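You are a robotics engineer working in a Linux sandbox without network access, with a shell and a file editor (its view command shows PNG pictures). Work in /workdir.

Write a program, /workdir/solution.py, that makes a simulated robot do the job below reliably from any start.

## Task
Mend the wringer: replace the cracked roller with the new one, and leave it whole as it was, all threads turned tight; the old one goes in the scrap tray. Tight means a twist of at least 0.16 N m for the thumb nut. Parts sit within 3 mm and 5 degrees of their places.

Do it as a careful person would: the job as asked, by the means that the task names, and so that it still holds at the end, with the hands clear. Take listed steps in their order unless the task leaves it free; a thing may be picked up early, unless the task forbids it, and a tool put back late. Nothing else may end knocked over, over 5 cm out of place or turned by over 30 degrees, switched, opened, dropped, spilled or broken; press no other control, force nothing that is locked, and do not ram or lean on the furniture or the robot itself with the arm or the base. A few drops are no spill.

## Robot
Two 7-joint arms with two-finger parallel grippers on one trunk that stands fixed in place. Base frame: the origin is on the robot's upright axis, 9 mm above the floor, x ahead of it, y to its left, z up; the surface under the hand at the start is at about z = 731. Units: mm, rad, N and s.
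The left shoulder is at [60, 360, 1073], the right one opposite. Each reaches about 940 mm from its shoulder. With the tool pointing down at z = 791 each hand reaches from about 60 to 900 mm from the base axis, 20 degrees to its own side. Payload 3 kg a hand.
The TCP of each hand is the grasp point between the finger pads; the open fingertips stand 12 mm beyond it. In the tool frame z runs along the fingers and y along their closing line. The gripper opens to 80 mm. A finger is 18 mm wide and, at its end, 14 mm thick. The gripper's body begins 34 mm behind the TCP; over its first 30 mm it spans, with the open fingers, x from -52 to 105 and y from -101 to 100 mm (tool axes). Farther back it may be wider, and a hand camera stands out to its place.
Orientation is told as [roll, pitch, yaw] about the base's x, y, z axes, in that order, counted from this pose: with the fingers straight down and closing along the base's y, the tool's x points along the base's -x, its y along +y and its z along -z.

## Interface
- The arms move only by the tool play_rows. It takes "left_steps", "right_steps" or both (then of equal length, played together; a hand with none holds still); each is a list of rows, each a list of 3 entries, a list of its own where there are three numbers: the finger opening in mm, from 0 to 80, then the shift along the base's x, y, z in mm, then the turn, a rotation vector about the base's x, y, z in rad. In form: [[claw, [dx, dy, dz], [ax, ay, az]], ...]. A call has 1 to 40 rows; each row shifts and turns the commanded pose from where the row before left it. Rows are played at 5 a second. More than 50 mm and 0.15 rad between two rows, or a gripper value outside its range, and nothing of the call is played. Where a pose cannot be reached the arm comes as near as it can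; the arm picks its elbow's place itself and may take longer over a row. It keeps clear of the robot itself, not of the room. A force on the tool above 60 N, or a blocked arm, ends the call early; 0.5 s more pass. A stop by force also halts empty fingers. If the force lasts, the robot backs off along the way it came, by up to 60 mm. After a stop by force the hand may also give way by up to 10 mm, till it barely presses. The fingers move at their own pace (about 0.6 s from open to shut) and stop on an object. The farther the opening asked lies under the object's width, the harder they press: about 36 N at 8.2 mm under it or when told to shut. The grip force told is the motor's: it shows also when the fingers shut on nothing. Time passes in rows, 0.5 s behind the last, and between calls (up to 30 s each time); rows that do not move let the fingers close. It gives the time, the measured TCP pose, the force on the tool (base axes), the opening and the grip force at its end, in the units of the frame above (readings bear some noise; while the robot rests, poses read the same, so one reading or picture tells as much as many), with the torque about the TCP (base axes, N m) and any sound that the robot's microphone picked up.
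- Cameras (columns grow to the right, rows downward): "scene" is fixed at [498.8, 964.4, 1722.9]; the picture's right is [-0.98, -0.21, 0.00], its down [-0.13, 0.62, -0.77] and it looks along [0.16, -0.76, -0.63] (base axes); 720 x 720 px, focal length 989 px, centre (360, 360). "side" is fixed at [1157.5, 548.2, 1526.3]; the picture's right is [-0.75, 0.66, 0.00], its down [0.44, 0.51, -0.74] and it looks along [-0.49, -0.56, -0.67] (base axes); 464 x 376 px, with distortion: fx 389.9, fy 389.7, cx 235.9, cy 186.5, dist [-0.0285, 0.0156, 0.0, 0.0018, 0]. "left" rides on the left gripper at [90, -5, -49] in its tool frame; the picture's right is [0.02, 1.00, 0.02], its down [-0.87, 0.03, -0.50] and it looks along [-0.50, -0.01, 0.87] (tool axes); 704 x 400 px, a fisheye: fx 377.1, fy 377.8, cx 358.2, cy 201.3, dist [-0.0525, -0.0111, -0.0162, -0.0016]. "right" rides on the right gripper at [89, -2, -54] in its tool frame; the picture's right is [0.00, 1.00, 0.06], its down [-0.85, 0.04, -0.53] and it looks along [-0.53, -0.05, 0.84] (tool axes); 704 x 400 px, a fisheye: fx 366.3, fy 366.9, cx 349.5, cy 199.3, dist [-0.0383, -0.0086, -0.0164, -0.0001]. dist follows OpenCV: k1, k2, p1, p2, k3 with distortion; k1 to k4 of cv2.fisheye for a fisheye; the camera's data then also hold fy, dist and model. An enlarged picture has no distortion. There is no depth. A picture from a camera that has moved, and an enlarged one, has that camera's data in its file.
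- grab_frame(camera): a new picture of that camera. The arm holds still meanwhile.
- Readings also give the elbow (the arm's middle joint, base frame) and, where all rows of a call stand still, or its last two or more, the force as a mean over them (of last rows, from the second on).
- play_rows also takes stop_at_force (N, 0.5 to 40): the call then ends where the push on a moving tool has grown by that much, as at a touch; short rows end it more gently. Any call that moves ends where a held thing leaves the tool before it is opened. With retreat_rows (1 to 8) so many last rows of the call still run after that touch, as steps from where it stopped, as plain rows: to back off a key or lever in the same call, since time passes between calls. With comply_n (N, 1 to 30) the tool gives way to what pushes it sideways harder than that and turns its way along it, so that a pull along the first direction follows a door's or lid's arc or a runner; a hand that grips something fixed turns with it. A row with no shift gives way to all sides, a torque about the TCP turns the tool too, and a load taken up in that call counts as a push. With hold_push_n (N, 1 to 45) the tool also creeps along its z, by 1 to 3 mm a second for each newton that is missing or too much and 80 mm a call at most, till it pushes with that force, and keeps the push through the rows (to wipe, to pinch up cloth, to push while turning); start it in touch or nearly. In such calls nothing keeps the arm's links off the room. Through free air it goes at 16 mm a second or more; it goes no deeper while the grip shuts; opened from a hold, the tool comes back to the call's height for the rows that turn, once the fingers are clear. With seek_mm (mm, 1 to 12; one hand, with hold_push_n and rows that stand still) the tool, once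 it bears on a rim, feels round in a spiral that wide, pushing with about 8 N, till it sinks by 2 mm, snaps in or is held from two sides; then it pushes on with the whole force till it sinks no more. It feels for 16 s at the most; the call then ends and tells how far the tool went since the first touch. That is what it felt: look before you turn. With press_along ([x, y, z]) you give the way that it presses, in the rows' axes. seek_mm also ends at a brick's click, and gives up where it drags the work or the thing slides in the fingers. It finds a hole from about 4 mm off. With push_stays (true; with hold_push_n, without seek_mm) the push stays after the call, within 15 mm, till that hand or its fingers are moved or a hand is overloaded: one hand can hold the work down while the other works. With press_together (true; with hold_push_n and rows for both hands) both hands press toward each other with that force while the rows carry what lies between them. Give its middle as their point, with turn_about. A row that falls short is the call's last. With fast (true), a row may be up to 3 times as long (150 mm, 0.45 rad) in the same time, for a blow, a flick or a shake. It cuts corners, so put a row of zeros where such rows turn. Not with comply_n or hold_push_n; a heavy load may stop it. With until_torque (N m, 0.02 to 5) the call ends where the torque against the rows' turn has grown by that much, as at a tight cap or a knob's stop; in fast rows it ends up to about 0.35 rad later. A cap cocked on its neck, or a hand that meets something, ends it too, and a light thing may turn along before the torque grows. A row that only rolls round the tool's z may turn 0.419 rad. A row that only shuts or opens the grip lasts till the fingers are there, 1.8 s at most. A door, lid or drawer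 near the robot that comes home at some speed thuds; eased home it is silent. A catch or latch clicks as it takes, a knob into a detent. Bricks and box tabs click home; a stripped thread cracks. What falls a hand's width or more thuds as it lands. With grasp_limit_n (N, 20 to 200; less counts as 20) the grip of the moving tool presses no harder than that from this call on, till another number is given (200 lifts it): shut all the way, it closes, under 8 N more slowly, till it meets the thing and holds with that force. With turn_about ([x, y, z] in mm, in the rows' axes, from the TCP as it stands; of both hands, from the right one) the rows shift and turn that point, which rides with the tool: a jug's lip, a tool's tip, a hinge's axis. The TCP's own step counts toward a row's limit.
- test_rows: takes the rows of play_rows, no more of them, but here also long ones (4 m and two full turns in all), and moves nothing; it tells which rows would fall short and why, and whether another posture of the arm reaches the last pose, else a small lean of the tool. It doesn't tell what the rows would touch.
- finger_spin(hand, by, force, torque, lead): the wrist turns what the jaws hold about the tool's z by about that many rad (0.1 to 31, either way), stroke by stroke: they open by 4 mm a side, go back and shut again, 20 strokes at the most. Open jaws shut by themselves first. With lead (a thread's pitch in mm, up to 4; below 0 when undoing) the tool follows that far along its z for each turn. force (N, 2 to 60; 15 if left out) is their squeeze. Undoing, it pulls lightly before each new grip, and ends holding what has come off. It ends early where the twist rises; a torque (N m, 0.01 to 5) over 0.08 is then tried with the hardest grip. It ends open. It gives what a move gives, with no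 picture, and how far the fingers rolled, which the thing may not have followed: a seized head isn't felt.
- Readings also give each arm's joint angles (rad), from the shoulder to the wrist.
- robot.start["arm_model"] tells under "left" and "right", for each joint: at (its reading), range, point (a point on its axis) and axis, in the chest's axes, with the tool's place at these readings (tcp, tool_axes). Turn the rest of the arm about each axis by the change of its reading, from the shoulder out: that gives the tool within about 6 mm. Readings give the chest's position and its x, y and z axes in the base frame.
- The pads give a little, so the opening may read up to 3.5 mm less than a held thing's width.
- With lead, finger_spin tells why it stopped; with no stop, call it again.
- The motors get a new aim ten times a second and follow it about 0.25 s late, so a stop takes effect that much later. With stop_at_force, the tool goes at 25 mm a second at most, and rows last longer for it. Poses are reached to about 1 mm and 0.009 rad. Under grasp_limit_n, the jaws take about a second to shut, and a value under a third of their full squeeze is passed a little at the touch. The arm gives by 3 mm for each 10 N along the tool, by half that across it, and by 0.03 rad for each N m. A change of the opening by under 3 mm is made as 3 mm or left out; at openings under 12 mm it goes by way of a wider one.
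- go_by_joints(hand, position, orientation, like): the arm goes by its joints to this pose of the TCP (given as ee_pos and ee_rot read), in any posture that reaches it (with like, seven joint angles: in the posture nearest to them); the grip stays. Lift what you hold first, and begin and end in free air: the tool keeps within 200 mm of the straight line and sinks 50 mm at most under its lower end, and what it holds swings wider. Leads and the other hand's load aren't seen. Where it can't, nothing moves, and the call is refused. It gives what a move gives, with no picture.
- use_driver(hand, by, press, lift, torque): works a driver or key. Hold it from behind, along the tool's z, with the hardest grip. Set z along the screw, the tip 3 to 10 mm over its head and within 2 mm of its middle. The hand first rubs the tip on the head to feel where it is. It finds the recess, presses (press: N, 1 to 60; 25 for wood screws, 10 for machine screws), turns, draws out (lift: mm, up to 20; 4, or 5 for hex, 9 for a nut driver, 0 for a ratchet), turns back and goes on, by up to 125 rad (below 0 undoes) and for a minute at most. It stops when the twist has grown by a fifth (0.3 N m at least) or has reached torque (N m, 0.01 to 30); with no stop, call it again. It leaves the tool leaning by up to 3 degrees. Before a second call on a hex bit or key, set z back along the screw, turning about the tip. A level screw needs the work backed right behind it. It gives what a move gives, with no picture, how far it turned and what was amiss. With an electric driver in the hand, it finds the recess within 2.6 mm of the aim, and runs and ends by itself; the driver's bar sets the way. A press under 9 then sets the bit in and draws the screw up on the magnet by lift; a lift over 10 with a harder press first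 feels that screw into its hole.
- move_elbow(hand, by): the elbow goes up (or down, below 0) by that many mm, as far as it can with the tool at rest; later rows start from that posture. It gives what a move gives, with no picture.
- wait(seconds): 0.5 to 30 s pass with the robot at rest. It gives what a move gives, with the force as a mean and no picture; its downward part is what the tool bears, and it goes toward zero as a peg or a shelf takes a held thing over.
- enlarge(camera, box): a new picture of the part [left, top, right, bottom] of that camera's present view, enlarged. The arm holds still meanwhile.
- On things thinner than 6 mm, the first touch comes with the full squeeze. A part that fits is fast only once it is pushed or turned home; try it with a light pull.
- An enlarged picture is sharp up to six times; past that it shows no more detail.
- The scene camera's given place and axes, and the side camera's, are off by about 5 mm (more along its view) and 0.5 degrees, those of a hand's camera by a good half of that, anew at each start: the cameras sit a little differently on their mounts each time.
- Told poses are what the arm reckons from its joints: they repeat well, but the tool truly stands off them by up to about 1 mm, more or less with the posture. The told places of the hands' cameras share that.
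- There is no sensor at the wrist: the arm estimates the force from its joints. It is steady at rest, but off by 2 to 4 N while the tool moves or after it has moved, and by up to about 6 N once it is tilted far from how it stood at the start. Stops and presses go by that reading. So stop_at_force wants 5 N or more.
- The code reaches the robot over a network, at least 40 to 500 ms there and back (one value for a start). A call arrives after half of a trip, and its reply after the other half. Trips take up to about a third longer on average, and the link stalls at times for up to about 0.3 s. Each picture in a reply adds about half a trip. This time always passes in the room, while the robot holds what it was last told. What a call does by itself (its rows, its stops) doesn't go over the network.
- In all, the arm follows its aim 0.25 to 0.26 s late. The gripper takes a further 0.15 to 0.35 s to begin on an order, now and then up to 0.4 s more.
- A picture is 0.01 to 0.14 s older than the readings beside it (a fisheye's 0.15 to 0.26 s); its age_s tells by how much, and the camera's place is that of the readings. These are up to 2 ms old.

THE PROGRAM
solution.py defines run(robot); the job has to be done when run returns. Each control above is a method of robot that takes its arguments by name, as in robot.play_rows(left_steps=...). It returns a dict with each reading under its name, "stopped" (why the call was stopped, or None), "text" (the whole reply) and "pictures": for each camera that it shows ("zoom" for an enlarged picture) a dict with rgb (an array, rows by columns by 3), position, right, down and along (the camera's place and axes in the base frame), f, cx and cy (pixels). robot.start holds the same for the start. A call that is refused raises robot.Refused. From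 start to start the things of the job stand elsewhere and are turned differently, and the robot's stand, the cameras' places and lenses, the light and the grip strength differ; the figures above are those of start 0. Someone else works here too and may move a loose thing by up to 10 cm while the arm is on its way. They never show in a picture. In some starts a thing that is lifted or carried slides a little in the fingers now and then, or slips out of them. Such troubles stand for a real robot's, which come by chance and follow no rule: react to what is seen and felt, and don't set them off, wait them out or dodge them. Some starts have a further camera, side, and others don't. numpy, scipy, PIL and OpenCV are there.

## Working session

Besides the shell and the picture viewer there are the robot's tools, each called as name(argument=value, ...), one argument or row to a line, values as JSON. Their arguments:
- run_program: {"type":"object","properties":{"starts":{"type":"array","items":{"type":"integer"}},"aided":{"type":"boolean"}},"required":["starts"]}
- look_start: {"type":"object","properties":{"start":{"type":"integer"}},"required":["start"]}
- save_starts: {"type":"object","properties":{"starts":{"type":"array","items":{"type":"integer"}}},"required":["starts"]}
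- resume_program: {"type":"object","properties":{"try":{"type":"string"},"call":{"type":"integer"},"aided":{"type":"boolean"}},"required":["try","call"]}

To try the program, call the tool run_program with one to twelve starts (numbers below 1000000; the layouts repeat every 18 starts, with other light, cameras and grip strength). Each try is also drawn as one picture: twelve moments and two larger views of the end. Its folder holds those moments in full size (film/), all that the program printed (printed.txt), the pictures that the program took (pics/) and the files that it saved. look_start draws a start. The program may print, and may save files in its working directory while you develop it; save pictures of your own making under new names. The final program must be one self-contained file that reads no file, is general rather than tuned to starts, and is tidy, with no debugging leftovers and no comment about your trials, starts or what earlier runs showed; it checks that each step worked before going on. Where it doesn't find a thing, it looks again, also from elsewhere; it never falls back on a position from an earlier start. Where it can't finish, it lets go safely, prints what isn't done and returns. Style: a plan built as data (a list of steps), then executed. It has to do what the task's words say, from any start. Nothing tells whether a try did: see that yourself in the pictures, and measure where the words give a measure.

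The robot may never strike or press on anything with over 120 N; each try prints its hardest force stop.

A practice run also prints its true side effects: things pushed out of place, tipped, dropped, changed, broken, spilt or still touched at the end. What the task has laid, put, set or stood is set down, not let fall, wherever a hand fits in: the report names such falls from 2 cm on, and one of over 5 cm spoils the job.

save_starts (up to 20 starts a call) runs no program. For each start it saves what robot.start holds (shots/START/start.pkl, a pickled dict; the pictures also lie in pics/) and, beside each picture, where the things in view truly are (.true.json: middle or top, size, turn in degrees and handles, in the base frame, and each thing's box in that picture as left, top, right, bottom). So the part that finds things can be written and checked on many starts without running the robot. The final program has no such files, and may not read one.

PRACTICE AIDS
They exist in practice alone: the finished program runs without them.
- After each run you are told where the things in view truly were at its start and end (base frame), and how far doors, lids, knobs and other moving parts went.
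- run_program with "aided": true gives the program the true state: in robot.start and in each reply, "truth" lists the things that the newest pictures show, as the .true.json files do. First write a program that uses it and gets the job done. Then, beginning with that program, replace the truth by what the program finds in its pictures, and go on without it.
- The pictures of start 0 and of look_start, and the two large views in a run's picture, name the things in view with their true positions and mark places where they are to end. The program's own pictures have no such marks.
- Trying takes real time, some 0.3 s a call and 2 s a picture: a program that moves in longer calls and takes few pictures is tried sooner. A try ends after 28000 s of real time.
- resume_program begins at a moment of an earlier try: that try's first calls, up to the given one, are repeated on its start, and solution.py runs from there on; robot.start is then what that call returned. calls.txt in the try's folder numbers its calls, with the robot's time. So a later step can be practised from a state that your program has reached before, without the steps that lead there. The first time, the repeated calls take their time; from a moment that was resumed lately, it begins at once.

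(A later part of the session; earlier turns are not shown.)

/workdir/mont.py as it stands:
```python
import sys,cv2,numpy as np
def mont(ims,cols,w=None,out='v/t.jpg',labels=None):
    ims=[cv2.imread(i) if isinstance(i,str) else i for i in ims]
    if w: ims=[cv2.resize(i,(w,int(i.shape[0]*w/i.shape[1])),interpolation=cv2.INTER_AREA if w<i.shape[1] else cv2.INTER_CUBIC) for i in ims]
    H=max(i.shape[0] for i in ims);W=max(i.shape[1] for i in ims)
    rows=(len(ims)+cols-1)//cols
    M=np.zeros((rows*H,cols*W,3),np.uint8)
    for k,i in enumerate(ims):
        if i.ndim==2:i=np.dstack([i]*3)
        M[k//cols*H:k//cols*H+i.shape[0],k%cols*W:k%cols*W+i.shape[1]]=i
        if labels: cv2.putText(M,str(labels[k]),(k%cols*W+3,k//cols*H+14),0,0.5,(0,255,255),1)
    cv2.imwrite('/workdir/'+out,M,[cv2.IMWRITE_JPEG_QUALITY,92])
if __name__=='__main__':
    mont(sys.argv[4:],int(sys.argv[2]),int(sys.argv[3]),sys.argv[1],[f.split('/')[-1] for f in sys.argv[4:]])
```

View /workdir/v/a.jpg

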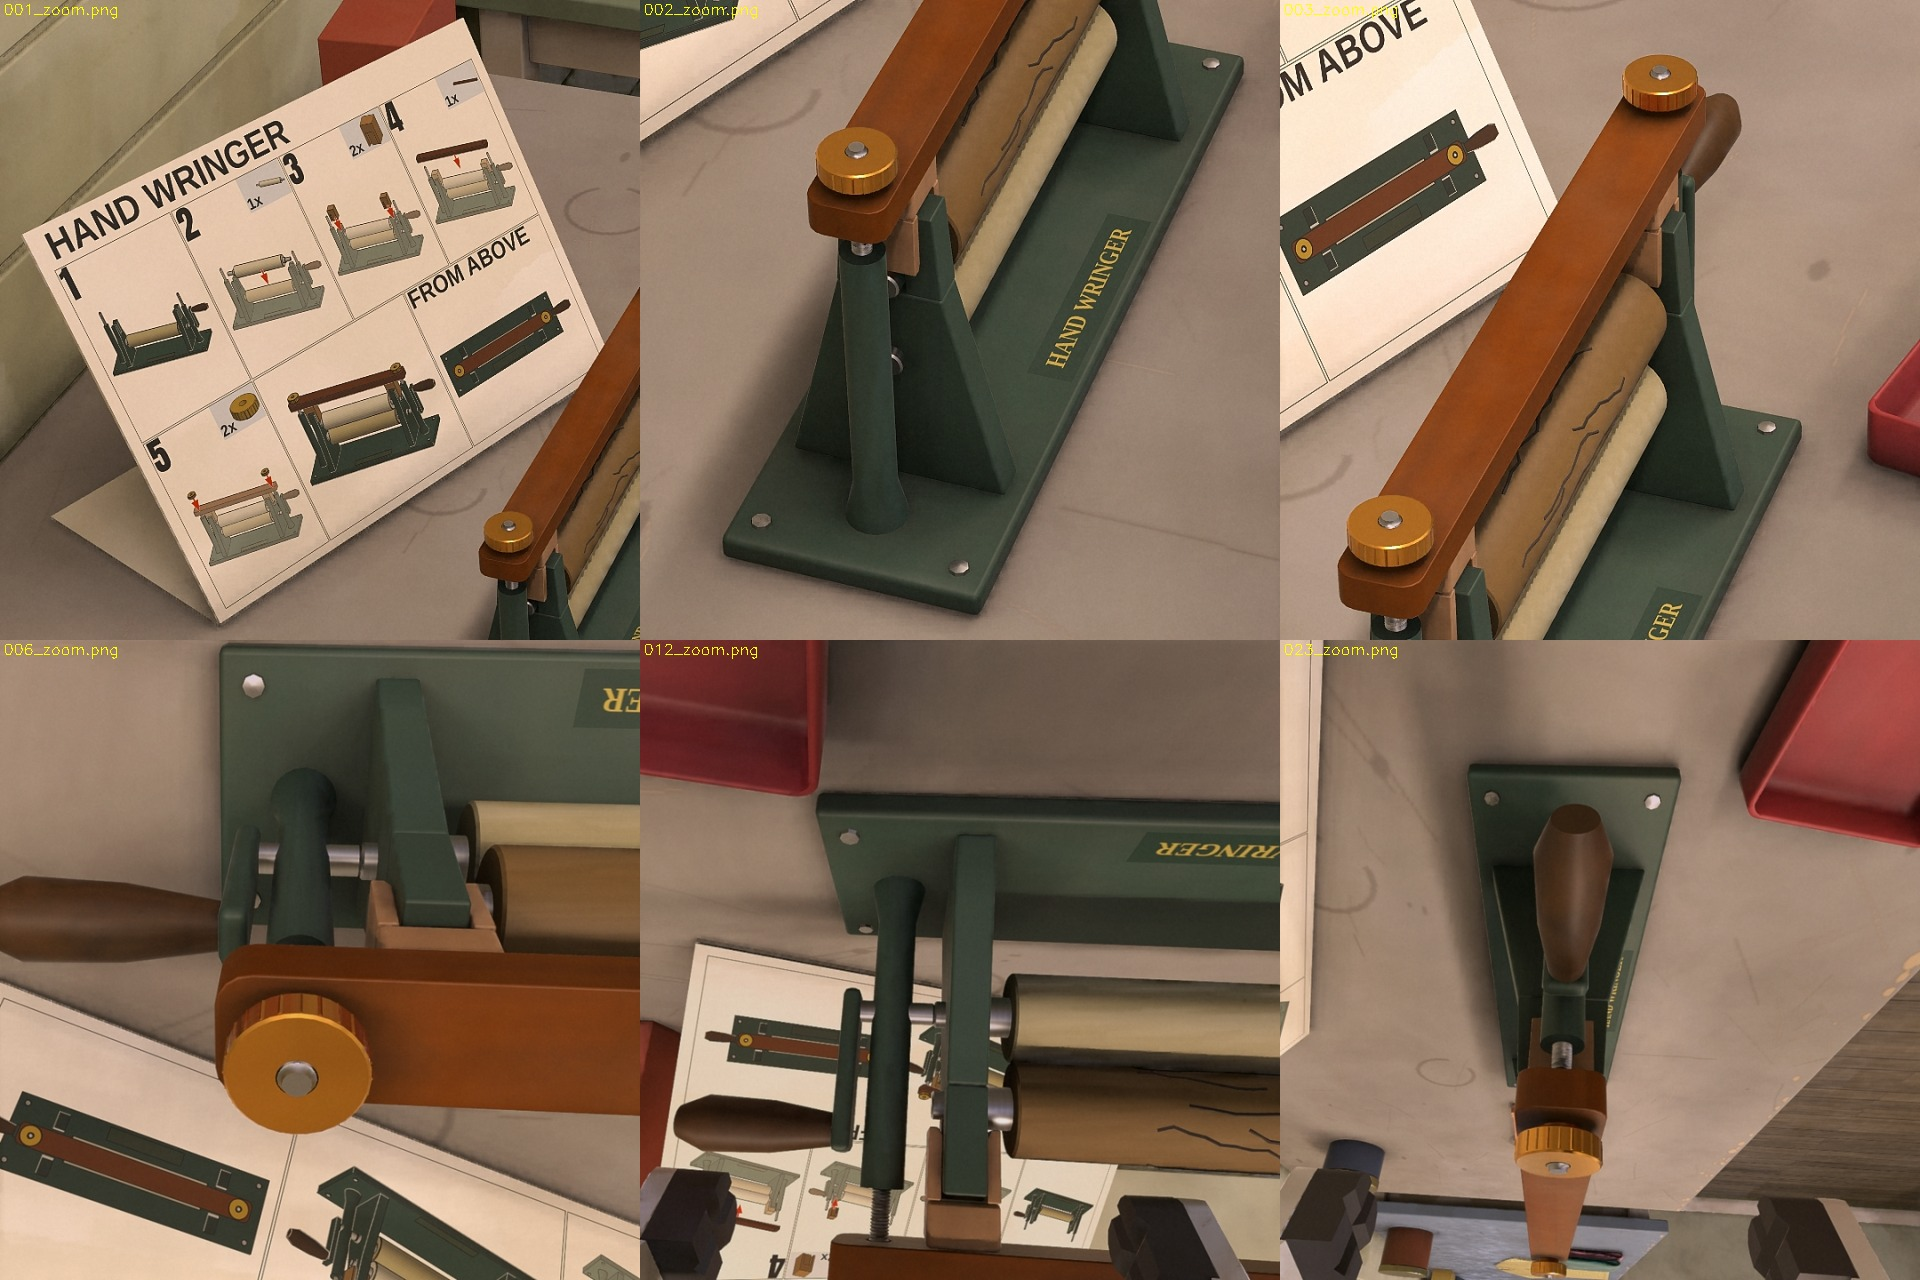

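View /workdir/v/b.jpg

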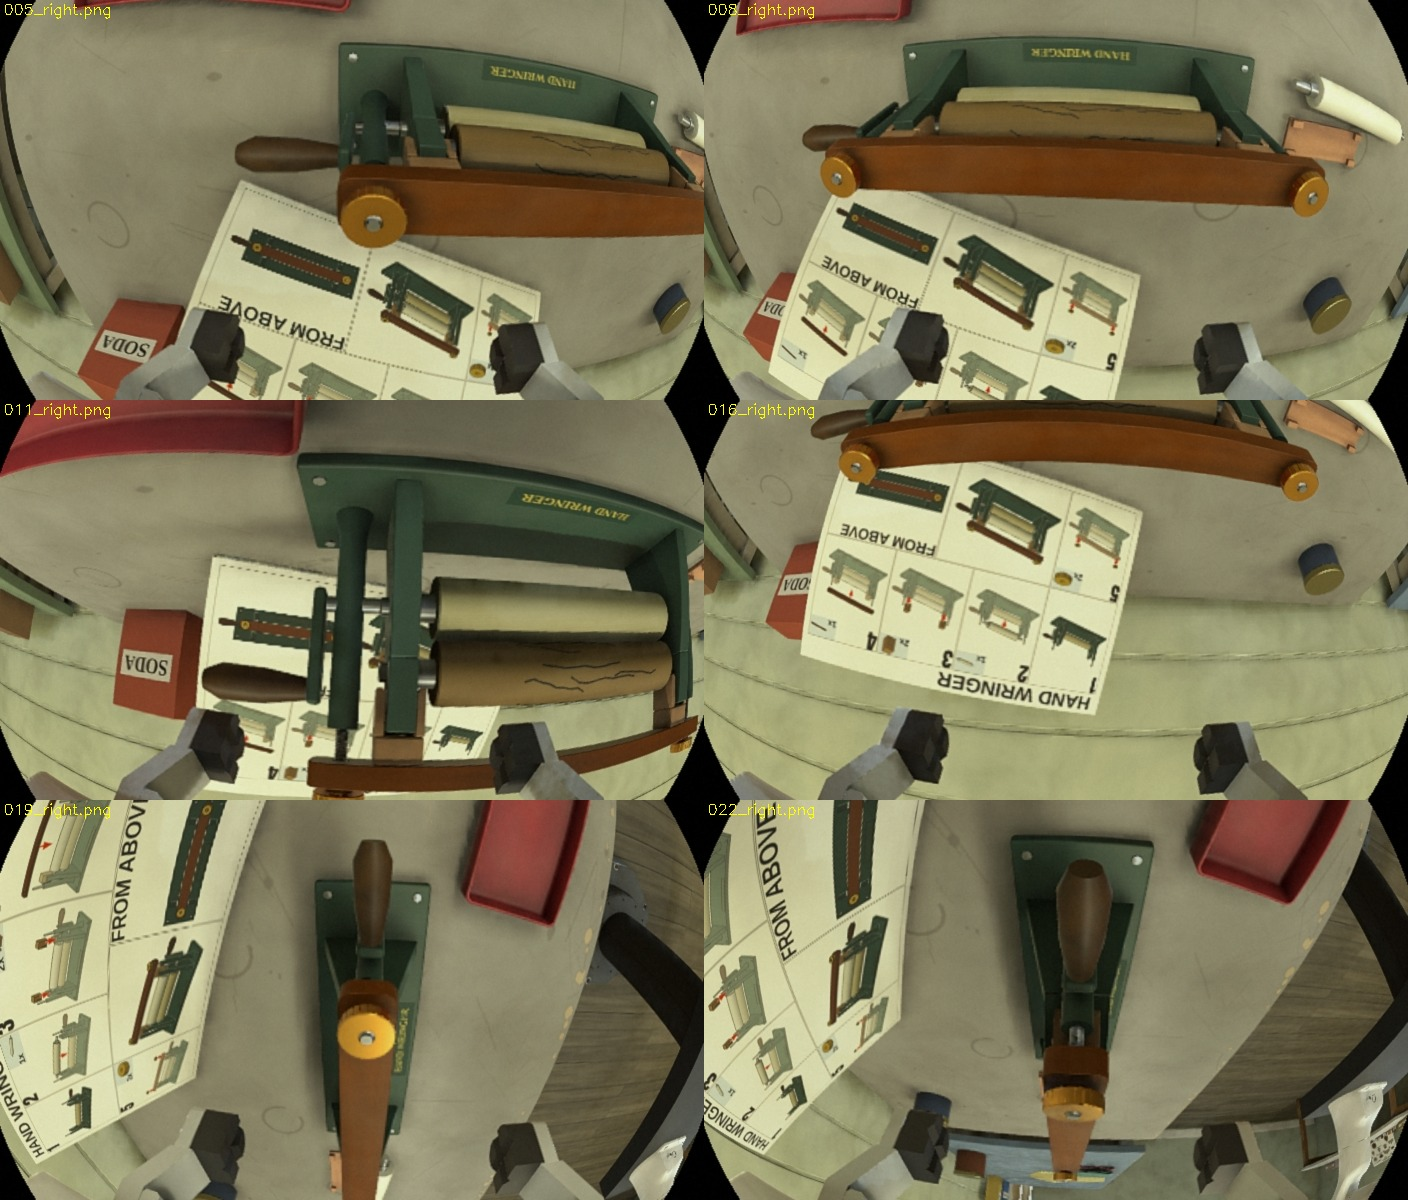

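```bash
cd /workdir; cat > exp_lib.py <<'E'
import numpy as np, pickle
from scipy.spatial.transform import Rotation as Rot
class X:
    def __init__(s,robot):
        s.robot=robot; s.r=robot.start
        s.cmd={h:(np.array(s.r[h+'_ee_pos']),Rot.from_euler('xyz',s.r[h+'_ee_rot'])) for h in('left','right')}
        s.claw={'left':80,'right':80}
    def sync(s,h): s.cmd[h]=(np.array(s.r[h+'_ee_pos']),Rot.from_euler('xyz',s.r[h+'_ee_rot']))
    def show(s,h,tag=''):
        r=s.r
        extra=[l for l in r['text'].split('\n') if not l.startswith(('left_','right_','chest','time','right joints','left joints'))]
        print(tag,'t',r['time'],r[h+'_ee_pos'],r[h+'_ee_rot'],'F',r[h+'_contact_force'],'T',r[h+'_torque'],'w',r[h+'_grip_width'],r[h+'_finger_force'],r['stopped'],extra)
    def call(s,name,h,**k):
        s.r=getattr(s.robot,name)(**k); s.show(h,name); return s.r
    def goto(s,h,p,R=None,claw=None,step=40,still=0,**k):
        p0,R0=s.cmd[h]
        if R is None: R=R0
        if not isinstance(R,Rot): R=Rot.from_euler('xyz',R)
        if claw is not None: s.claw[h]=claw
        d=np.array(p,float)-p0; w=(R*R0.inv()).as_rotvec()
        n=int(max(1,np.ceil(np.linalg.norm(d)/step),np.ceil(np.linalg.norm(w)/0.12)))
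        s.r=s.robot.play_rows(**{h+'_steps':[[s.claw[h],(d/n).tolist(),(w/n).tolist()]]*n+[[s.claw[h],[0,0,0],[0,0,0]]]*still},**k)
        s.cmd[h]=(np.array(p,float),R)
        s.show(h,'goto '+str(np.round(p,1)))
        if s.r['stopped']: s.sync(h)
    def rel(s,h,d,**k): s.goto(h,s.cmd[h][0]+np.array(d),**k)
    def grip(s,h,c,**k): s.goto(h,s.cmd[h][0],claw=c,still=2,**k)
    def truth(s,name,cam='scene'):
        r=s.robot.grab_frame(camera=cam)
        L=[t for t in r['truth'] if t['name']==name]
        print('truth',[(t['centre'],t['yaw'],t['tilt']) for t in L])
        return L
E
cat exp_lib.py > solution.py; cat >> solution.py <<'E'
def run(robot):
    x=X(robot); h='right'
    x.goto(h,[765,-282,990],[0,0,0]); x.call('wait',h,seconds=1); x.call('wait',h,seconds=2)
    x.goto(h,[765,-282,950],claw=45); x.call('wait',h,seconds=1)
    x.rel(h,[0,0,0]); x.rel(h,[0,0,0])
    x.goto(h,[765,-282,918],step=10); x.call('wait',h,seconds=1)
    x.truth('thumb nut',h)
    x.grip(h,0); x.truth('thumb nut',h); x.grip(h,40)
    for i in range(6):
        r=x.call('finger_spin',h,hand=h,by=-6.28,lead=-1.25,force=20)
        x.truth('thumb nut',h)
        if r['right_finger_force']>3: break
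    x.rel(h,[0,0,25],step=5,stop_at_force=10); x.truth('thumb nut',h)
    robot.enlarge(camera='scene',box=[320,200,400,280])
    print(robot.test_rows(left_steps=[[80,[247,-158,-100],[0,0,0]],[80,[0,0,-90],[0,0,0]]]))
E
```

```text
(no output)
```

run_program(
  starts=[0],
  aided=true,
)

```text
start 0: the program ran to its end; ended at 224 s after 29 calls; force stops 0; side effects: the hand isn't clear of wringer nut1; wringer nut1 was turned back after it was tightened; picture: runs/004_start0/film.png
truly, at the start (base frame, mm): new roller middle [792.0, 205.0, 749.0], turned -101.0 degrees; bearing block middle [792.0, -29.0, 867.0], turned -96.0 degrees; bearing block middle [769.0, -252.0, 867.0], turned -96.0 degrees; pressure bar middle [780.0, -141.0, 897.0], turned -96.0 degrees; thumb nut middle [795.0, 1.0, 910.0], turned -96.0 degrees; thumb nut middle [765.0, -282.0, 910.0], turned -96.0 degrees; cracked roller middle [780.0, -141.0, 839.0], turned -96.0 degrees; scrap tray top [601.0, -423.0, 735.0], turned -106.0 degrees; scrap tray middle [601.0, -423.0, 745.0], turned -106.0 degrees; wringer crank middle [779.0, -158.0, 805.0], turned to -0.0 degrees (shut 0.0, open 360.0)
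truly, at the end (base frame, mm): new roller middle [792.0, 205.0, 749.0], turned -101.0 degrees; bearing block middle [792.0, -29.0, 867.0], turned -96.0 degrees; bearing block middle [769.0, -252.0, 867.0], turned -96.0 degrees; pressure bar middle [780.0, -141.0, 897.0], turned -96.0 degrees; thumb nut middle [795.0, 1.0, 910.0], turned -96.0 degrees; thumb nut middle [765.0, -282.0, 917.0], turned -105.0 degrees; cracked roller middle [780.0, -141.0, 839.0], turned -96.0 degrees; scrap tray top [601.0, -423.0, 735.0], turned -106.0 degrees; wringer crank middle [779.0, -158.0, 805.0], turned to -0.0 degrees (shut 0.0, open 360.0); hand wringer leaflet middle [1007.0, -292.0, 855.0], turned -118.0 degrees; scrap tray middle [601.0, -423.0, 745.0], turned -106.0 degrees
truly, parts that move: wringer crank turns from 0 (shut) to 360 (open) degrees: -0 at the start, -0 to -0 on the way, -0 at the end
 0.1, -1.2] T [0.02, -0.1, -0.11] w 41.9 0.1 None ['fingers rolled: -6.283', 'strokes: 3']
truth [([795.0, 1.0, 910.0], -96.0, 0), ([765.0, -282.0, 917.0], -105.0, 0)]
goto [ 765. -282.  943.] t 223.5 [765.3, -282.8, 950.6] [-0.028, 0.005, 3.138] F [-0.5, 0.1, -0.7] T [0.07, -0.14, -0.13] w 41.9 0.0 None []
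truth [([795.0, 1.0, 910.0], -96.0, 0), ([765.0, -282.0, 917.0], -105.0, 0)]
{'stopped': None, 'text': 'left hand would fall short: row 1, 2 (row 1: the arm is stretched; short by 28.0 mm and 0.0 rad; no clear posture reaches the last pose from here; it does with the tool turned by [0.0, -0.524, 0.0] rad about the base axes)', 'left hand would fall short': 'row 1, 2 (row 1: the arm is stretched; short by 28.0 mm and 0.0 rad; no clear posture reaches the last pose from here; it does with the tool turned by [0.0, -0.524, 0.0] rad about the base axes)', 'truth': [{'name': 'new roller', 'centre': [792.0, 205.0, 749.0], 'size': [249.0, 37.0, 37.0], 'yaw': -101.0, 'tilt': 15, 'foot_top_z': [726.0, 772.0]}, {'name': 'bearing block', 'centre': [792.0, -29.0, 867.0], 'size': [26.0, 26.0, 45.0], 'yaw': -96.0, 'tilt': 0, 'foot_top_z': [845.0, 890.0]}, {'name': 'bearing block', 'centre': [769.0, -252.0, 867.0], 'size': [26.0, 26.0, 45.0], 'yaw': -96.0, 'tilt': 0, 'foot_top_z': [845.0, 890.0]}, {'name': 'pressure bar', 'centre': [780.0, -141.0, 897.0], 'size': [318.0, 30.0, 14.0], 'yaw': -96.0, 'tilt': 0, 'foot_top_z': [890.0, 904.0]}, {'name': 'thumb nut', 'centre': [795.0, 1.0, 910.0], 'size': [28.0, 28.0, 12.0], 'yaw': -96.0, 'tilt': 0, 'foot_top_z': [904.0, 916.0]}, {'name': 'thumb nut', 'centre': [765.0, -282.0, 917.0], 'size': [28.0, 28.0, 12.0], 'yaw': -105.0, 'tilt': 0, 'foot_top_z': [911.0, 923.0]}, {'name': 'cracked roller', 'centre': [780.0, -141.0, 839.0], 'size': [249.0, 37.0, 37.0], 'yaw': -96.0, 'tilt': 0, 'foot_top_z': [820.0, 858.0]}, {'name': 'scrap tray', 'top': [601.0, -423.0, 735.0], 'size': [283.0, 86.0], 'yaw': -106.0}, {'name': 'wringer crank', 'centre': [779.0, -158.0, 805.0], 'handles': [[760.0, -338.0, 851.0]], 'moves': 'turns', 'axis': [-0.1, -0.99, 0.0],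 'pivot': [780.0, -141.0, 801.0], 'now': -0.0, 'shut_open': [0.0, 360.0]}, {'name': 'hand wringer leaflet', 'centre': [1007.0, -292.0, 855.0], 'size': [394.0, 180.0, 249.0], 'yaw': -118.0, 'tilt': 0, 'foot_top_z': [731.0, 980.0]}, {'name': 'scrap tray', 'centre': [601.0, -423.0, 745.0], 'size': [290.0, 94.0, 28.0], 'yaw': -106.0, 'tilt': 0, 'foot_top_z': [731.0, 759.0]}], 'pictures': {}}
```

```bash
cd /workdir; head -40 runs/004_start0/printed.txt | cut -c1-260 | grep -v stretched
```

```text
goto [ 765 -282  990] t 2.1 [764.8, -281.9, 989.7] [0.0, 0.004, 0.0] F [-1.4, -1.2, -0.8] T [0.15, -0.33, -0.21] w 79.9 0.0 None []
wait t 3.8 [764.7, -281.9, 990.2] [0.0, 0.0, 0.0] F [-2.0, -0.6, 0.4] T [0.07, -0.36, -0.16] w 79.9 0.0 None []
wait t 6.4 [764.7, -281.9, 990.2] [0.0, 0.0, 0.0] F [-2.0, -0.7, 0.4] T [0.08, -0.36, -0.17] w 79.9 0.0 None []
goto [ 765 -282  950] t 7.7 [764.9, -281.7, 950.4] [0.0, 0.0, 0.0] F [0.4, 0.1, -0.8] T [0.11, 0.0, -0.24] w 44.9 0.2 None []
wait t 9.3 [764.9, -281.7, 950.5] [0.0, 0.0, 0.0] F [0.4, 0.1, -0.7] T [0.11, 0.0, -0.24] w 44.9 0.1 None []
goto [ 765. -282.  950.] t 10.2 [764.9, -281.7, 950.5] [0.0, 0.0, 0.0] F [0.3, 0.2, -0.7] T [0.09, -0.01, -0.23] w 44.9 0.0 None []
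goto [ 765. -282.  950.] t 11.0 [764.9, -281.7, 950.5] [0.0, 0.0, 0.0] F [0.4, 0.1, -0.7] T [0.11, -0.01, -0.24] w 44.9 0.1 None []
goto [ 765 -282  918] t 12.4 [765.0, -281.2, 918.3] [0.0, 0.0, 0.0] F [0.4, -0.8, -0.2] T [0.04, -0.02, 0.0] w 44.9 0.0 None []
wait t 14.0 [765.0, -281.3, 918.5] [0.0, 0.0, 0.0] F [0.4, -0.9, -0.1] T [0.05, -0.02, 0.0] w 44.9 0.1 None []
truth [([795.0, 1.0, 910.0], -96.0, 0), ([765.0, -282.0, 910.0], -96.0, 0)]
goto [ 765. -282.  918.] t 15.8 [765.1, -282.1, 918.6] [0.0, 0.0, 0.0] F [-1.0, -2.6, -0.6] T [-0.07, -0.14, 0.0] w 26.9 36.4 None []
truth [([795.0, 1.0, 910.0], -96.0, 0), ([765.0, -282.0, 910.0], -96.0, 0)]
goto [ 765. -282.  918.] t 17.6 [765.1, -282.1, 918.6] [0.0, 0.0, 0.0] F [-0.4, -0.7, -0.4] T [-0.02, -0.12, -0.01] w 39.9 0.2 None []
finger_spin t 51.3 [765.6, -282.2, 919.6] [0.002, -0.002, 3.126] F [-1.1, 0.5, -2.0] T [-0.2, -0.16, -0.18] w 42.8 0.1 None ['fingers rolled: -6.283', 'strokes: 4']
truth [([795.0, 1.0, 910.0], -96.0, 0), ([765.0, -282.0, 911.0], -105.0, 0)]
finger_spin t 85.4 [764.5, -282.2, 920.3] [0.005, 0.005, 3.121] F [-1.0, 0.1, -1.7] T [-0.07, -0.23, -0.24] w 41.7 0.1 None ['fingers rolled: -6.283', 'strokes: 3']
truth [([795.0, 1.0, 910.0], -96.0, 0), ([765.0, -282.0, 912.0], -105.0, 0)]
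finger_spin t 119.2 [765.6, -282.1, 921.6] [-0.002, 0.016, 3.128] F [0.0, -1.4, -1.2] T [0.19, -0.05, 0.03] w 41.9 0.0 None ['fingers rolled: -6.283', 'strokes: 3']
truth [([795.0, 1.0, 910.0], -96.0, 0), ([765.0, -282.0, 914.0], -105.0, 0)]
finger_spin t 153.5 [766.0, -282.1, 923.2] [-0.012, 0.016, 3.124] F [-0.2, -0.9, -0.4] T [0.27, -0.1, -0.03] w 41.9 0.1 None ['fingers rolled: -6.283', 'strokes: 3']
truth [([795.0, 1.0, 910.0], -96.0, 0), ([765.0, -282.0, 915.0], -106.0, 0)]
finger_spin t 187.6 [766.1, -282.2, 924.1] [-0.021, 0.014, 3.135] F [-0.3, -0.6, -0.5] T [0.24, -0.21, -0.12] w 41.9 0.0 None ['fingers rolled: -6.283', 'strokes: 3']
truth [([795.0, 1.0, 910.0], -96.0, 0), ([765.0, -282.0, 916.0], -105.0, 0)]
finger_spin t 221.7 [765.2, -282.3, 925.3] [-0.026, 0.005, 3.138] F [-0.9, 0.1, -1.2] T [0.02, -0.1, -0.11] w 41.9 0.1 None ['fingers rolled: -6.283', 'strokes: 3']
truth [([795.0, 1.0, 910.0], -96.0, 0), ([765.0, -282.0, 917.0], -105.0, 0)]
goto [ 765. -282.  943.] t 223.5 [765.3, -282.8, 950.6] [-0.028, 0.005, 3.138] F [-0.5, 0.1, -0.7] T [0.07, -0.14, -0.13] w 41.9 0.0 None []
truth [([795.0, 1.0, 910.0], -96.0, 0), ([765.0, -282.0, 917.0], -105.0, 0)]
```

```bash
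cd /workdir; cat exp_lib.py > solution.py; cat >> solution.py <<'E'
def run(robot):
    x=X(robot); h='right'
    x.goto(h,[765,-282,990],[0,0,-1.2])
    x.goto(h,[765,-282,917.5],claw=40,step=20)
    Z=[0,0,0]; S=np.pi*4/3; n=10; dz=1.17*S/2/np.pi
    def rows(R,**k):
        r=x.call('play_rows',h,right_steps=R,**k); return r
    z=917.5
    for i in range(22):
        r=rows([[0,Z,Z]]+[[0,[0,0,dz/n],[0,0,S/n]]]*n+[[0,[0,0,3],Z]]); z+=dz
        print('   turns',(i+1)*2/3,'lag',z+3-r['right_ee_pos'][2])
        if z+3-r['right_ee_pos'][2]<0.7 and r['right_contact_force'][2]>-4: break
        rows([[0,[0,0,-3],Z],[38,Z,Z]]+[[38,Z,[0,0,-S/n]]]*n)
    x.truth('thumb nut',h)
    rows([[0,[0,0,5],Z]]*3,stop_at_force=10); x.truth('thumb nut',h)
    robot.enlarge(camera='scene',box=[320,200,400,280])
    rows([[0,Z,[0,0,-3/8]]]*8)
    robot.enlarge(camera=h,box=[270,220,450,400])
    rows([[0,Z,[0,0,3/8]]]*8)
    rows([[0,[0,0,-5],Z]]*3)
    for i in range(6): rows([[0,[0,0,-1],Z]])
    x.truth('thumb nut',h)
    for i in range(2):
        r=rows([[0,Z,Z]]+[[0,[0,0,-dz/n],[0,0,-S/n]]]*n)
        x.truth('thumb nut',h)
        rows([[0,[0,0,5],Z]]);rows([[0,[0,0,-5],Z]])
        rows([[38,Z,Z]]+[[38,Z,[0,0,S/n]]]*n)
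E
```

```text
(no output)
```

run_program(
  starts=[0],
  aided=true,
)

```text
start 0: the program ran to its end; ended at 101 s after 46 calls; force stops 0; side effects: the hand isn't clear of wringer nut1; picture: runs/005_start0/film.png
truly, at the start (base frame, mm): new roller middle [792.0, 205.0, 749.0], turned -101.0 degrees; bearing block middle [792.0, -29.0, 867.0], turned -96.0 degrees; bearing block middle [769.0, -252.0, 867.0], turned -96.0 degrees; pressure bar middle [780.0, -141.0, 897.0], turned -96.0 degrees; thumb nut middle [795.0, 1.0, 910.0], turned -96.0 degrees; thumb nut middle [765.0, -282.0, 910.0], turned -96.0 degrees; cracked roller middle [780.0, -141.0, 839.0], turned -96.0 degrees; scrap tray top [601.0, -423.0, 735.0], turned -106.0 degrees; scrap tray middle [601.0, -423.0, 745.0], turned -106.0 degrees; wringer crank middle [779.0, -158.0, 805.0], turned to -0.0 degrees (shut 0.0, open 360.0)
truly, at the end (base frame, mm): new roller middle [792.0, 205.0, 749.0], turned -101.0 degrees; bearing block middle [792.0, -29.0, 867.0], turned -96.0 degrees; bearing block middle [769.0, -252.0, 867.0], turned -96.0 degrees; pressure bar middle [780.0, -141.0, 897.0], turned -96.0 degrees; thumb nut middle [795.0, 1.0, 910.0], turned -96.0 degrees; thumb nut middle [765.0, -282.0, 916.0], turned 34.0 degrees; cracked roller middle [780.0, -141.0, 839.0], turned -96.0 degrees; scrap tray top [601.0, -423.0, 735.0], turned -106.0 degrees; wringer crank middle [779.0, -158.0, 805.0], turned to -0.0 degrees (shut 0.0, open 360.0); hand wringer leaflet middle [1007.0, -292.0, 855.0], turned -118.0 degrees; scrap tray middle [601.0, -423.0, 745.0], turned -106.0 degrees
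truly, parts that move: wringer crank turns from 0 (shut) to 360 (open) degrees: -0 at the start, -0 to -0 on the way, -0 at the end
4.3, -282.1, 945.5] [0.002, 0.002, 2.99] F [0.0, -1.0, -1.5] T [0.14, -0.08, -0.03] w 26.7 35.8 None []
truth [([795.0, 1.0, 910.0], -96.0, 0), ([764.0, -282.0, 936.0], 152.0, 0)]
play_rows t 74.0 [764.7, -281.7, 945.8] [0.0, -0.002, 0.0] F [0.4, -0.4, 0.3] T [0.02, -0.13, -0.28] w 26.7 35.9 None []
play_rows t 76.5 [764.7, -281.9, 945.3] [0.0, 0.004, 2.974] F [-1.0, -0.1, -0.6] T [0.11, -0.14, -0.09] w 26.7 35.6 None []
play_rows t 77.7 [765.2, -281.9, 932.7] [0.0, 0.009, 2.988] F [2.4, -0.2, 2.1] T [0.02, -0.23, 0.06] w 26.7 36.0 None []
play_rows t 78.5 [765.3, -282.7, 929.8] [0.0, 0.007, 2.988] F [2.4, -0.7, 0.2] T [0.05, -0.2, 0.1] w 26.7 36.4 None []
play_rows t 79.4 [765.3, -282.5, 929.4] [0.0, 0.007, 2.988] F [3.3, -0.8, 0.3] T [0.02, -0.2, 0.12] w 26.7 35.9 None []
play_rows t 80.2 [765.2, -282.1, 928.5] [0.0, 0.007, 2.988] F [3.2, 0.9, -0.3] T [-0.02, -0.18, 0.15] w 26.6 35.4 None []
play_rows t 81.0 [765.4, -282.1, 927.2] [0.0, 0.007, 2.988] F [4.0, 0.9, 0.0] T [0.01, -0.11, 0.15] w 26.6 36.3 None []
play_rows t 81.9 [765.4, -282.1, 927.2] [0.0, 0.007, 2.988] F [1.8, 0.2, 3.4] T [0.05, -0.05, 0.14] w 26.5 35.6 None []
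play_rows t 82.7 [765.4, -282.1, 927.2] [-0.001, 0.007, 2.988] F [1.0, 0.1, 5.1] T [0.04, -0.06, 0.15] w 26.5 36.2 None []
truth [([795.0, 1.0, 910.0], -96.0, 0), ([765.0, -282.0, 918.0], 154.0, 0)]
play_rows t 85.7 [765.4, -282.2, 926.6] [0.004, -0.004, -1.199] F [2.4, 0.9, 2.0] T [-0.04, 0.12, -0.03] w 26.5 36.1 None []
truth [([795.0, 1.0, 910.0], -96.0, 0), ([765.0, -282.0, 917.0], -86.0, 0)]
play_rows t 87.0 [765.4, -282.2, 926.6] [0.002, -0.004, -1.197] F [4.8, 1.7, -5.5] T [-0.04, 0.02, -0.03] w 26.5 35.6 None []
play_rows t 87.8 [765.4, -282.2, 926.6] [0.002, -0.004, -1.197] F [3.8, 1.5, 1.6] T [-0.11, 0.26, -0.03] w 26.5 36.4 None []
play_rows t 91.5 [764.5, -282.2, 923.6] [0.002, 0.003, 3.0] F [-0.2, -0.1, -0.1] T [0.05, -0.22, 0.01] w 37.5 0.1 None []
play_rows t 95.2 [766.0, -283.2, 922.7] [0.003, -0.003, -1.209] F [3.5, -1.4, -1.0] T [0.04, -0.07, -0.06] w 26.5 36.1 None []
truth [([795.0, 1.0, 910.0], -96.0, 0), ([765.0, -282.0, 916.0], 34.0, 0)]
play_rows t 96.3 [766.0, -283.2, 922.7] [0.003, -0.003, -1.209] F [7.0, -0.4, -9.1] T [0.05, -0.17, -0.07] w 26.5 36.0 None []
play_rows t 97.1 [766.0, -283.2, 922.7] [0.003, -0.003, -1.209] F [4.1, -0.7, -0.8] T [0.04, -0.1, -0.07] w 26.5 36.3 None []
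play_rows t 100.7 [764.3, -281.8, 921.8] [0.003, 0.002, 2.997] F [-1.2, -0.5, -0.5] T [-0.08, -0.3, -0.1] w 37.5 0.1 None []
```

```bash
cd /workdir; cut -c1-200 runs/005_start0/printed.txt | sed 's/play_rows//; s/None \[\]//; s/, /,/g' | grep -v "w 3[78]"
```

```text
goto [ 765 -282  990] t 2.8 [764.9,-281.7,989.4] [0.002,0.004,-1.201] F [-0.4,0.0,-0.5] T [0.02,-0.3,0.07] w 79.9 0.0 
goto [ 765.  -282.   917.5] t 4.4 [764.5,-282.2,918.3] [0.002,0.004,-1.201] F [-1.3,-0.1,0.2] T [0.08,-0.25,-0.12] w 40.0 0.1 
 t 7.8 [765.8,-282.1,917.8] [0.002,0.002,2.986] F [7.4,1.6,-7.2] T [0.08,-0.15,-0.2] w 27.2 35.7 
   turns 0.6666666666666666 lag 3.480000000000018
 t 14.6 [766.1,-281.9,919.0] [0.003,0.004,2.993] F [6.6,-1.3,-6.0] T [0.04,-0.06,-0.2] w 27.2 36.2 
   turns 1.3333333333333333 lag 3.0599999999999454
 t 21.3 [765.7,-282.2,920.3] [0.001,0.002,2.99] F [5.6,1.1,-6.4] T [0.04,-0.12,-0.12] w 27.2 36.5 
   turns 2.0 lag 2.5399999999999636
 t 28.3 [765.8,-282.3,920.8] [0.0,0.002,2.984] F [7.7,0.9,-7.4] T [0.15,-0.06,-0.12] w 27.0 36.3 
   turns 2.6666666666666665 lag 2.8199999999999363
 t 35.1 [765.6,-282.4,922.5] [0.002,0.005,2.986] F [6.0,-0.6,-6.5] T [-0.06,-0.32,0.05] w 27.0 35.8 
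   turns 3.3333333333333335 lag 1.8999999999998636
 t 42.0 [765.9,-282.1,923.2] [0.0,0.005,2.995] F [5.3,-0.7,-7.4] T [0.0,-0.16,-0.05] w 27.0 35.8 
   turns 4.0 lag 1.9799999999997908
 t 49.0 [766.0,-282.3,923.9] [0.002,0.005,2.99] F [4.8,-1.9,-5.4] T [0.01,-0.44,0.03] w 26.9 35.7 
   turns 4.666666666666667 lag 2.0599999999998317
 t 56.0 [766.1,-282.2,925.2] [0.004,0.002,2.993] F [9.0,-1.3,-7.0] T [0.24,-0.3,0.07] w 26.7 35.7 
   turns 5.333333333333333 lag 1.5399999999997362
 t 63.0 [765.7,-282.4,926.4] [0.002,-0.002,2.988] F [5.3,0.8,-5.7] T [-0.13,-0.2,-0.06] w 26.7 36.3 
   turns 6.0 lag 1.1199999999997772
 t 69.8 [765.3,-282.3,930.0] [0.0,0.003,2.997] F [3.2,-0.7,-2.1] T [0.12,-0.2,-0.03] w 26.7 35.9 
   turns 6.666666666666667 lag -1.7000000000002728
truth [([795.0,1.0,910.0],-96.0,0),([765.0,-282.0,921.0],152.0,0)]
 t 71.2 [764.3,-282.1,945.5] [0.002,0.002,2.99] F [0.0,-1.0,-1.5] T [0.14,-0.08,-0.03] w 26.7 35.8 
truth [([795.0,1.0,910.0],-96.0,0),([764.0,-282.0,936.0],152.0,0)]
 t 74.0 [764.7,-281.7,945.8] [0.0,-0.002,0.0] F [0.4,-0.4,0.3] T [0.02,-0.13,-0.28] w 26.7 35.9 
 t 76.5 [764.7,-281.9,945.3] [0.0,0.004,2.974] F [-1.0,-0.1,-0.6] T [0.11,-0.14,-0.09] w 26.7 35.6 
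 t 77.7 [765.2,-281.9,932.7] [0.0,0.009,2.988] F [2.4,-0.2,2.1] T [0.02,-0.23,0.06] w 26.7 36.0 
 t 78.5 [765.3,-282.7,929.8] [0.0,0.007,2.988] F [2.4,-0.7,0.2] T [0.05,-0.2,0.1] w 26.7 36.4 
 t 79.4 [765.3,-282.5,929.4] [0.0,0.007,2.988] F [3.3,-0.8,0.3] T [0.02,-0.2,0.12] w 26.7 35.9 
 t 80.2 [765.2,-282.1,928.5] [0.0,0.007,2.988] F [3.2,0.9,-0.3] T [-0.02,-0.18,0.15] w 26.6 35.4 
 t 81.0 [765.4,-282.1,927.2] [0.0,0.007,2.988] F [4.0,0.9,0.0] T [0.01,-0.11,0.15] w 26.6 36.3 
 t 81.9 [765.4,-282.1,927.2] [0.0,0.007,2.988] F [1.8,0.2,3.4] T [0.05,-0.05,0.14] w 26.5 35.6 
 t 82.7 [765.4,-282.1,927.2] [-0.001,0.007,2.988] F [1.0,0.1,5.1] T [0.04,-0.06,0.15] w 26.5 36.2 
truth [([795.0,1.0,910.0],-96.0,0),([765.0,-282.0,918.0],154.0,0)]
 t 85.7 [765.4,-282.2,926.6] [0.004,-0.004,-1.199] F [2.4,0.9,2.0] T [-0.04,0.12,-0.03] w 26.5 36.1 
truth [([795.0,1.0,910.0],-96.0,0),([765.0,-282.0,917.0],-86.0,0)]
 t 87.0 [765.4,-282.2,926.6] [0.002,-0.004,-1.197] F [4.8,1.7,-5.5] T [-0.04,0.02,-0.03] w 26.5 35.6 
 t 87.8 [765.4,-282.2,926.6] [0.002,-0.004,-1.197] F [3.8,1.5,1.6] T [-0.11,0.26,-0.03] w 26.5 36.4 
 t 95.2 [766.0,-283.2,922.7] [0.003,-0.003,-1.209] F [3.5,-1.4,-1.0] T [0.04,-0.07,-0.06] w 26.5 36.1 
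truth [([795.0,1.0,910.0],-96.0,0),([765.0,-282.0,916.0],34.0,0)]
 t 96.3 [766.0,-283.2,922.7] [0.003,-0.003,-1.209] F [7.0,-0.4,-9.1] T [0.05,-0.17,-0.07] w 26.5 36.0 
 t 97.1 [766.0,-283.2,922.7] [0.003,-0.003,-1.209] F [4.1,-0.7,-0.8] T [0.04,-0.1,-0.07] w 26.5 36.3 
```

```bash
cd /workdir; cat exp_lib.py > solution.py; cat >> solution.py <<'E'
def run(robot):
    x=X(robot); h='right'; print(robot.start.keys())
    Z=[0,0,0]; S=np.pi*4/3; n=10; dz=1.17*S/2/np.pi
    def rows(R,**k):
        r=x.call('play_rows',h,right_steps=R,**k); return r
    for i in range(8):
        a=S if i<7 else S*0.8
        r=rows([[0,Z,Z]]+[[0,[0,0,-dz/n],[0,0,-a/n]]]*n)
        rows([[38,Z,Z]]+[[38,Z,[0,0,a/n]]]*n)
    rows([[0,Z,Z]])
    for i in range(24):
        r=rows([[0,Z,[0,0,-0.15]]])
        if i%3==2: x.truth('thumb nut',h)
    rows([[38,Z,Z]]);x.truth('thumb nut',h)
E
P=runs/005_start0/pics; python3 mont.py v/a.jpg 2 500 $P/*zoom.png
```

```text
(no output)
```

resume_program(
  try="005_start0",
  call=46,
  aided=true,
)

```text
start 0: the program ran to its end; ended at 178 s after 51 calls; force stops 0; side effects: wringer bar is still touched; picture: runs/006_start0/film.png
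truly, at the start (base frame, mm): new roller middle [792.0, 205.0, 749.0], turned -101.0 degrees; bearing block middle [792.0, -29.0, 867.0], turned -96.0 degrees; bearing block middle [769.0, -252.0, 867.0], turned -96.0 degrees; pressure bar middle [780.0, -141.0, 897.0], turned -96.0 degrees; thumb nut middle [795.0, 1.0, 910.0], turned -96.0 degrees; thumb nut middle [765.0, -282.0, 910.0], turned -96.0 degrees; cracked roller middle [780.0, -141.0, 839.0], turned -96.0 degrees; scrap tray top [601.0, -423.0, 735.0], turned -106.0 degrees; scrap tray middle [601.0, -423.0, 745.0], turned -106.0 degrees; wringer crank middle [779.0, -158.0, 805.0], turned to -0.0 degrees (shut 0.0, open 360.0)
truly, at the end (base frame, mm): new roller middle [792.0, 205.0, 749.0], turned -101.0 degrees; bearing block middle [793.0, -29.0, 867.0], turned -96.0 degrees; bearing block middle [769.0, -253.0, 867.0], turned -96.0 degrees; pressure bar middle [781.0, -140.0, 896.0], turned -96.0 degrees; thumb nut middle [795.0, 1.0, 910.0], turned -96.0 degrees; thumb nut middle [765.0, -282.0, 910.0], turned -36.0 degrees; cracked roller middle [781.0, -141.0, 839.0], turned -96.0 degrees; scrap tray top [601.0, -423.0, 735.0], turned -106.0 degrees; wringer crank middle [779.0, -158.0, 805.0], turned to -0.0 degrees (shut 0.0, open 360.0); hand wringer leaflet middle [1007.0, -292.0, 855.0], turned -118.0 degrees; scrap tray middle [601.0, -423.0, 745.0], turned -106.0 degrees
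truly, parts that move: wringer crank turns from 0 (shut) to 360 (open) degrees: -0 at the start, -0 to -0 on the way, -0 at the end
9 None []
truth [([795.0, 1.0, 910.0], -96.0, 0), ([765.0, -282.0, 910.0], -36.0, 0)]
play_rows t 163.9 [765.5, -281.3, 915.6] [-0.002, -0.003, 1.501] F [1.3, 1.8, 1.3] T [0.09, -0.29, 0.19] w 27.3 35.3 None []
play_rows t 164.7 [766.0, -280.2, 915.5] [0.0, -0.002, 1.351] F [3.0, 3.8, 1.8] T [0.07, -0.15, 0.14] w 27.2 35.6 None []
play_rows t 165.7 [766.1, -280.7, 915.5] [0.0, -0.003, 1.199] F [4.8, 3.1, 0.9] T [0.25, -0.29, 0.34] w 26.7 35.5 None []
truth [([795.0, 1.0, 910.0], -96.0, 0), ([765.0, -282.0, 910.0], -36.0, 0)]
play_rows t 166.7 [765.9, -281.1, 915.5] [0.0, -0.002, 1.054] F [5.5, 1.4, 1.4] T [0.09, -0.13, 0.4] w 27.2 36.1 None []
play_rows t 167.5 [765.5, -282.2, 915.4] [0.0, -0.005, 0.897] F [1.9, 0.1, 2.6] T [0.13, -0.08, 0.14] w 27.3 35.6 None []
play_rows t 168.3 [765.3, -282.3, 915.4] [0.0, -0.001, 0.742] F [2.9, 0.6, 1.4] T [0.09, 0.0, -0.03] w 26.9 36.3 None []
truth [([795.0, 1.0, 910.0], -96.0, 0), ([765.0, -282.0, 910.0], -36.0, 0)]
play_rows t 169.4 [764.7, -282.7, 915.5] [0.0, -0.002, 0.604] F [-0.6, -2.0, 1.9] T [0.19, -0.01, 0.55] w 26.9 36.2 None []
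play_rows t 170.3 [764.6, -282.6, 915.5] [0.0, -0.003, 0.45] F [-0.5, -2.5, 2.8] T [0.27, -0.08, 0.21] w 27.3 36.2 None []
play_rows t 171.1 [764.4, -282.5, 915.5] [0.002, 0.0, 0.293] F [0.7, -1.4, 2.6] T [0.15, -0.1, 0.0] w 27.2 36.0 None []
truth [([795.0, 1.0, 910.0], -96.0, 0), ([765.0, -282.0, 910.0], -36.0, 0)]
play_rows t 172.1 [764.1, -282.4, 915.5] [0.002, -0.001, 0.15] F [-0.5, -0.7, 2.5] T [0.06, -0.06, 0.28] w 26.7 36.0 None []
play_rows t 172.9 [764.1, -282.1, 915.5] [0.002, 0.0, 0.005] F [-2.2, -0.1, 2.7] T [-0.02, 0.0, 0.36] w 27.2 36.1 None []
play_rows t 173.8 [764.3, -281.9, 915.6] [0.002, 0.0, -0.15] F [-0.3, -1.5, 2.3] T [0.15, -0.07, 0.27] w 27.3 36.7 None []
truth [([795.0, 1.0, 910.0], -96.0, 0), ([765.0, -282.0, 910.0], -36.0, 0)]
play_rows t 174.8 [763.9, -281.6, 915.6] [0.0, 0.0, -0.307] F [-4.1, -1.4, 2.2] T [0.16, -0.04, 0.02] w 26.9 35.7 None []
play_rows t 175.6 [764.4, -281.5, 915.6] [0.0, 0.0, -0.442] F [-1.0, -0.3, 3.4] T [0.2, -0.04, 0.52] w 26.9 35.8 None []
play_rows t 176.5 [763.8, -281.0, 915.6] [0.0, 0.0, -0.597] F [-1.3, 0.9, 2.7] T [0.26, -0.07, 0.35] w 27.3 35.9 None []
truth [([795.0, 1.0, 910.0], -96.0, 0), ([765.0, -282.0, 910.0], -36.0, 0)]
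play_rows t 177.9 [763.7, -282.6, 915.3] [0.002, 0.0, -0.609] F [-2.5, -0.9, 2.3] T [0.23, -0.02, -0.13] w 38.1 0.0 None []
truth [([795.0, 1.0, 910.0], -96.0, 0), ([765.0, -282.0, 910.0], -36.0, 0)]
```

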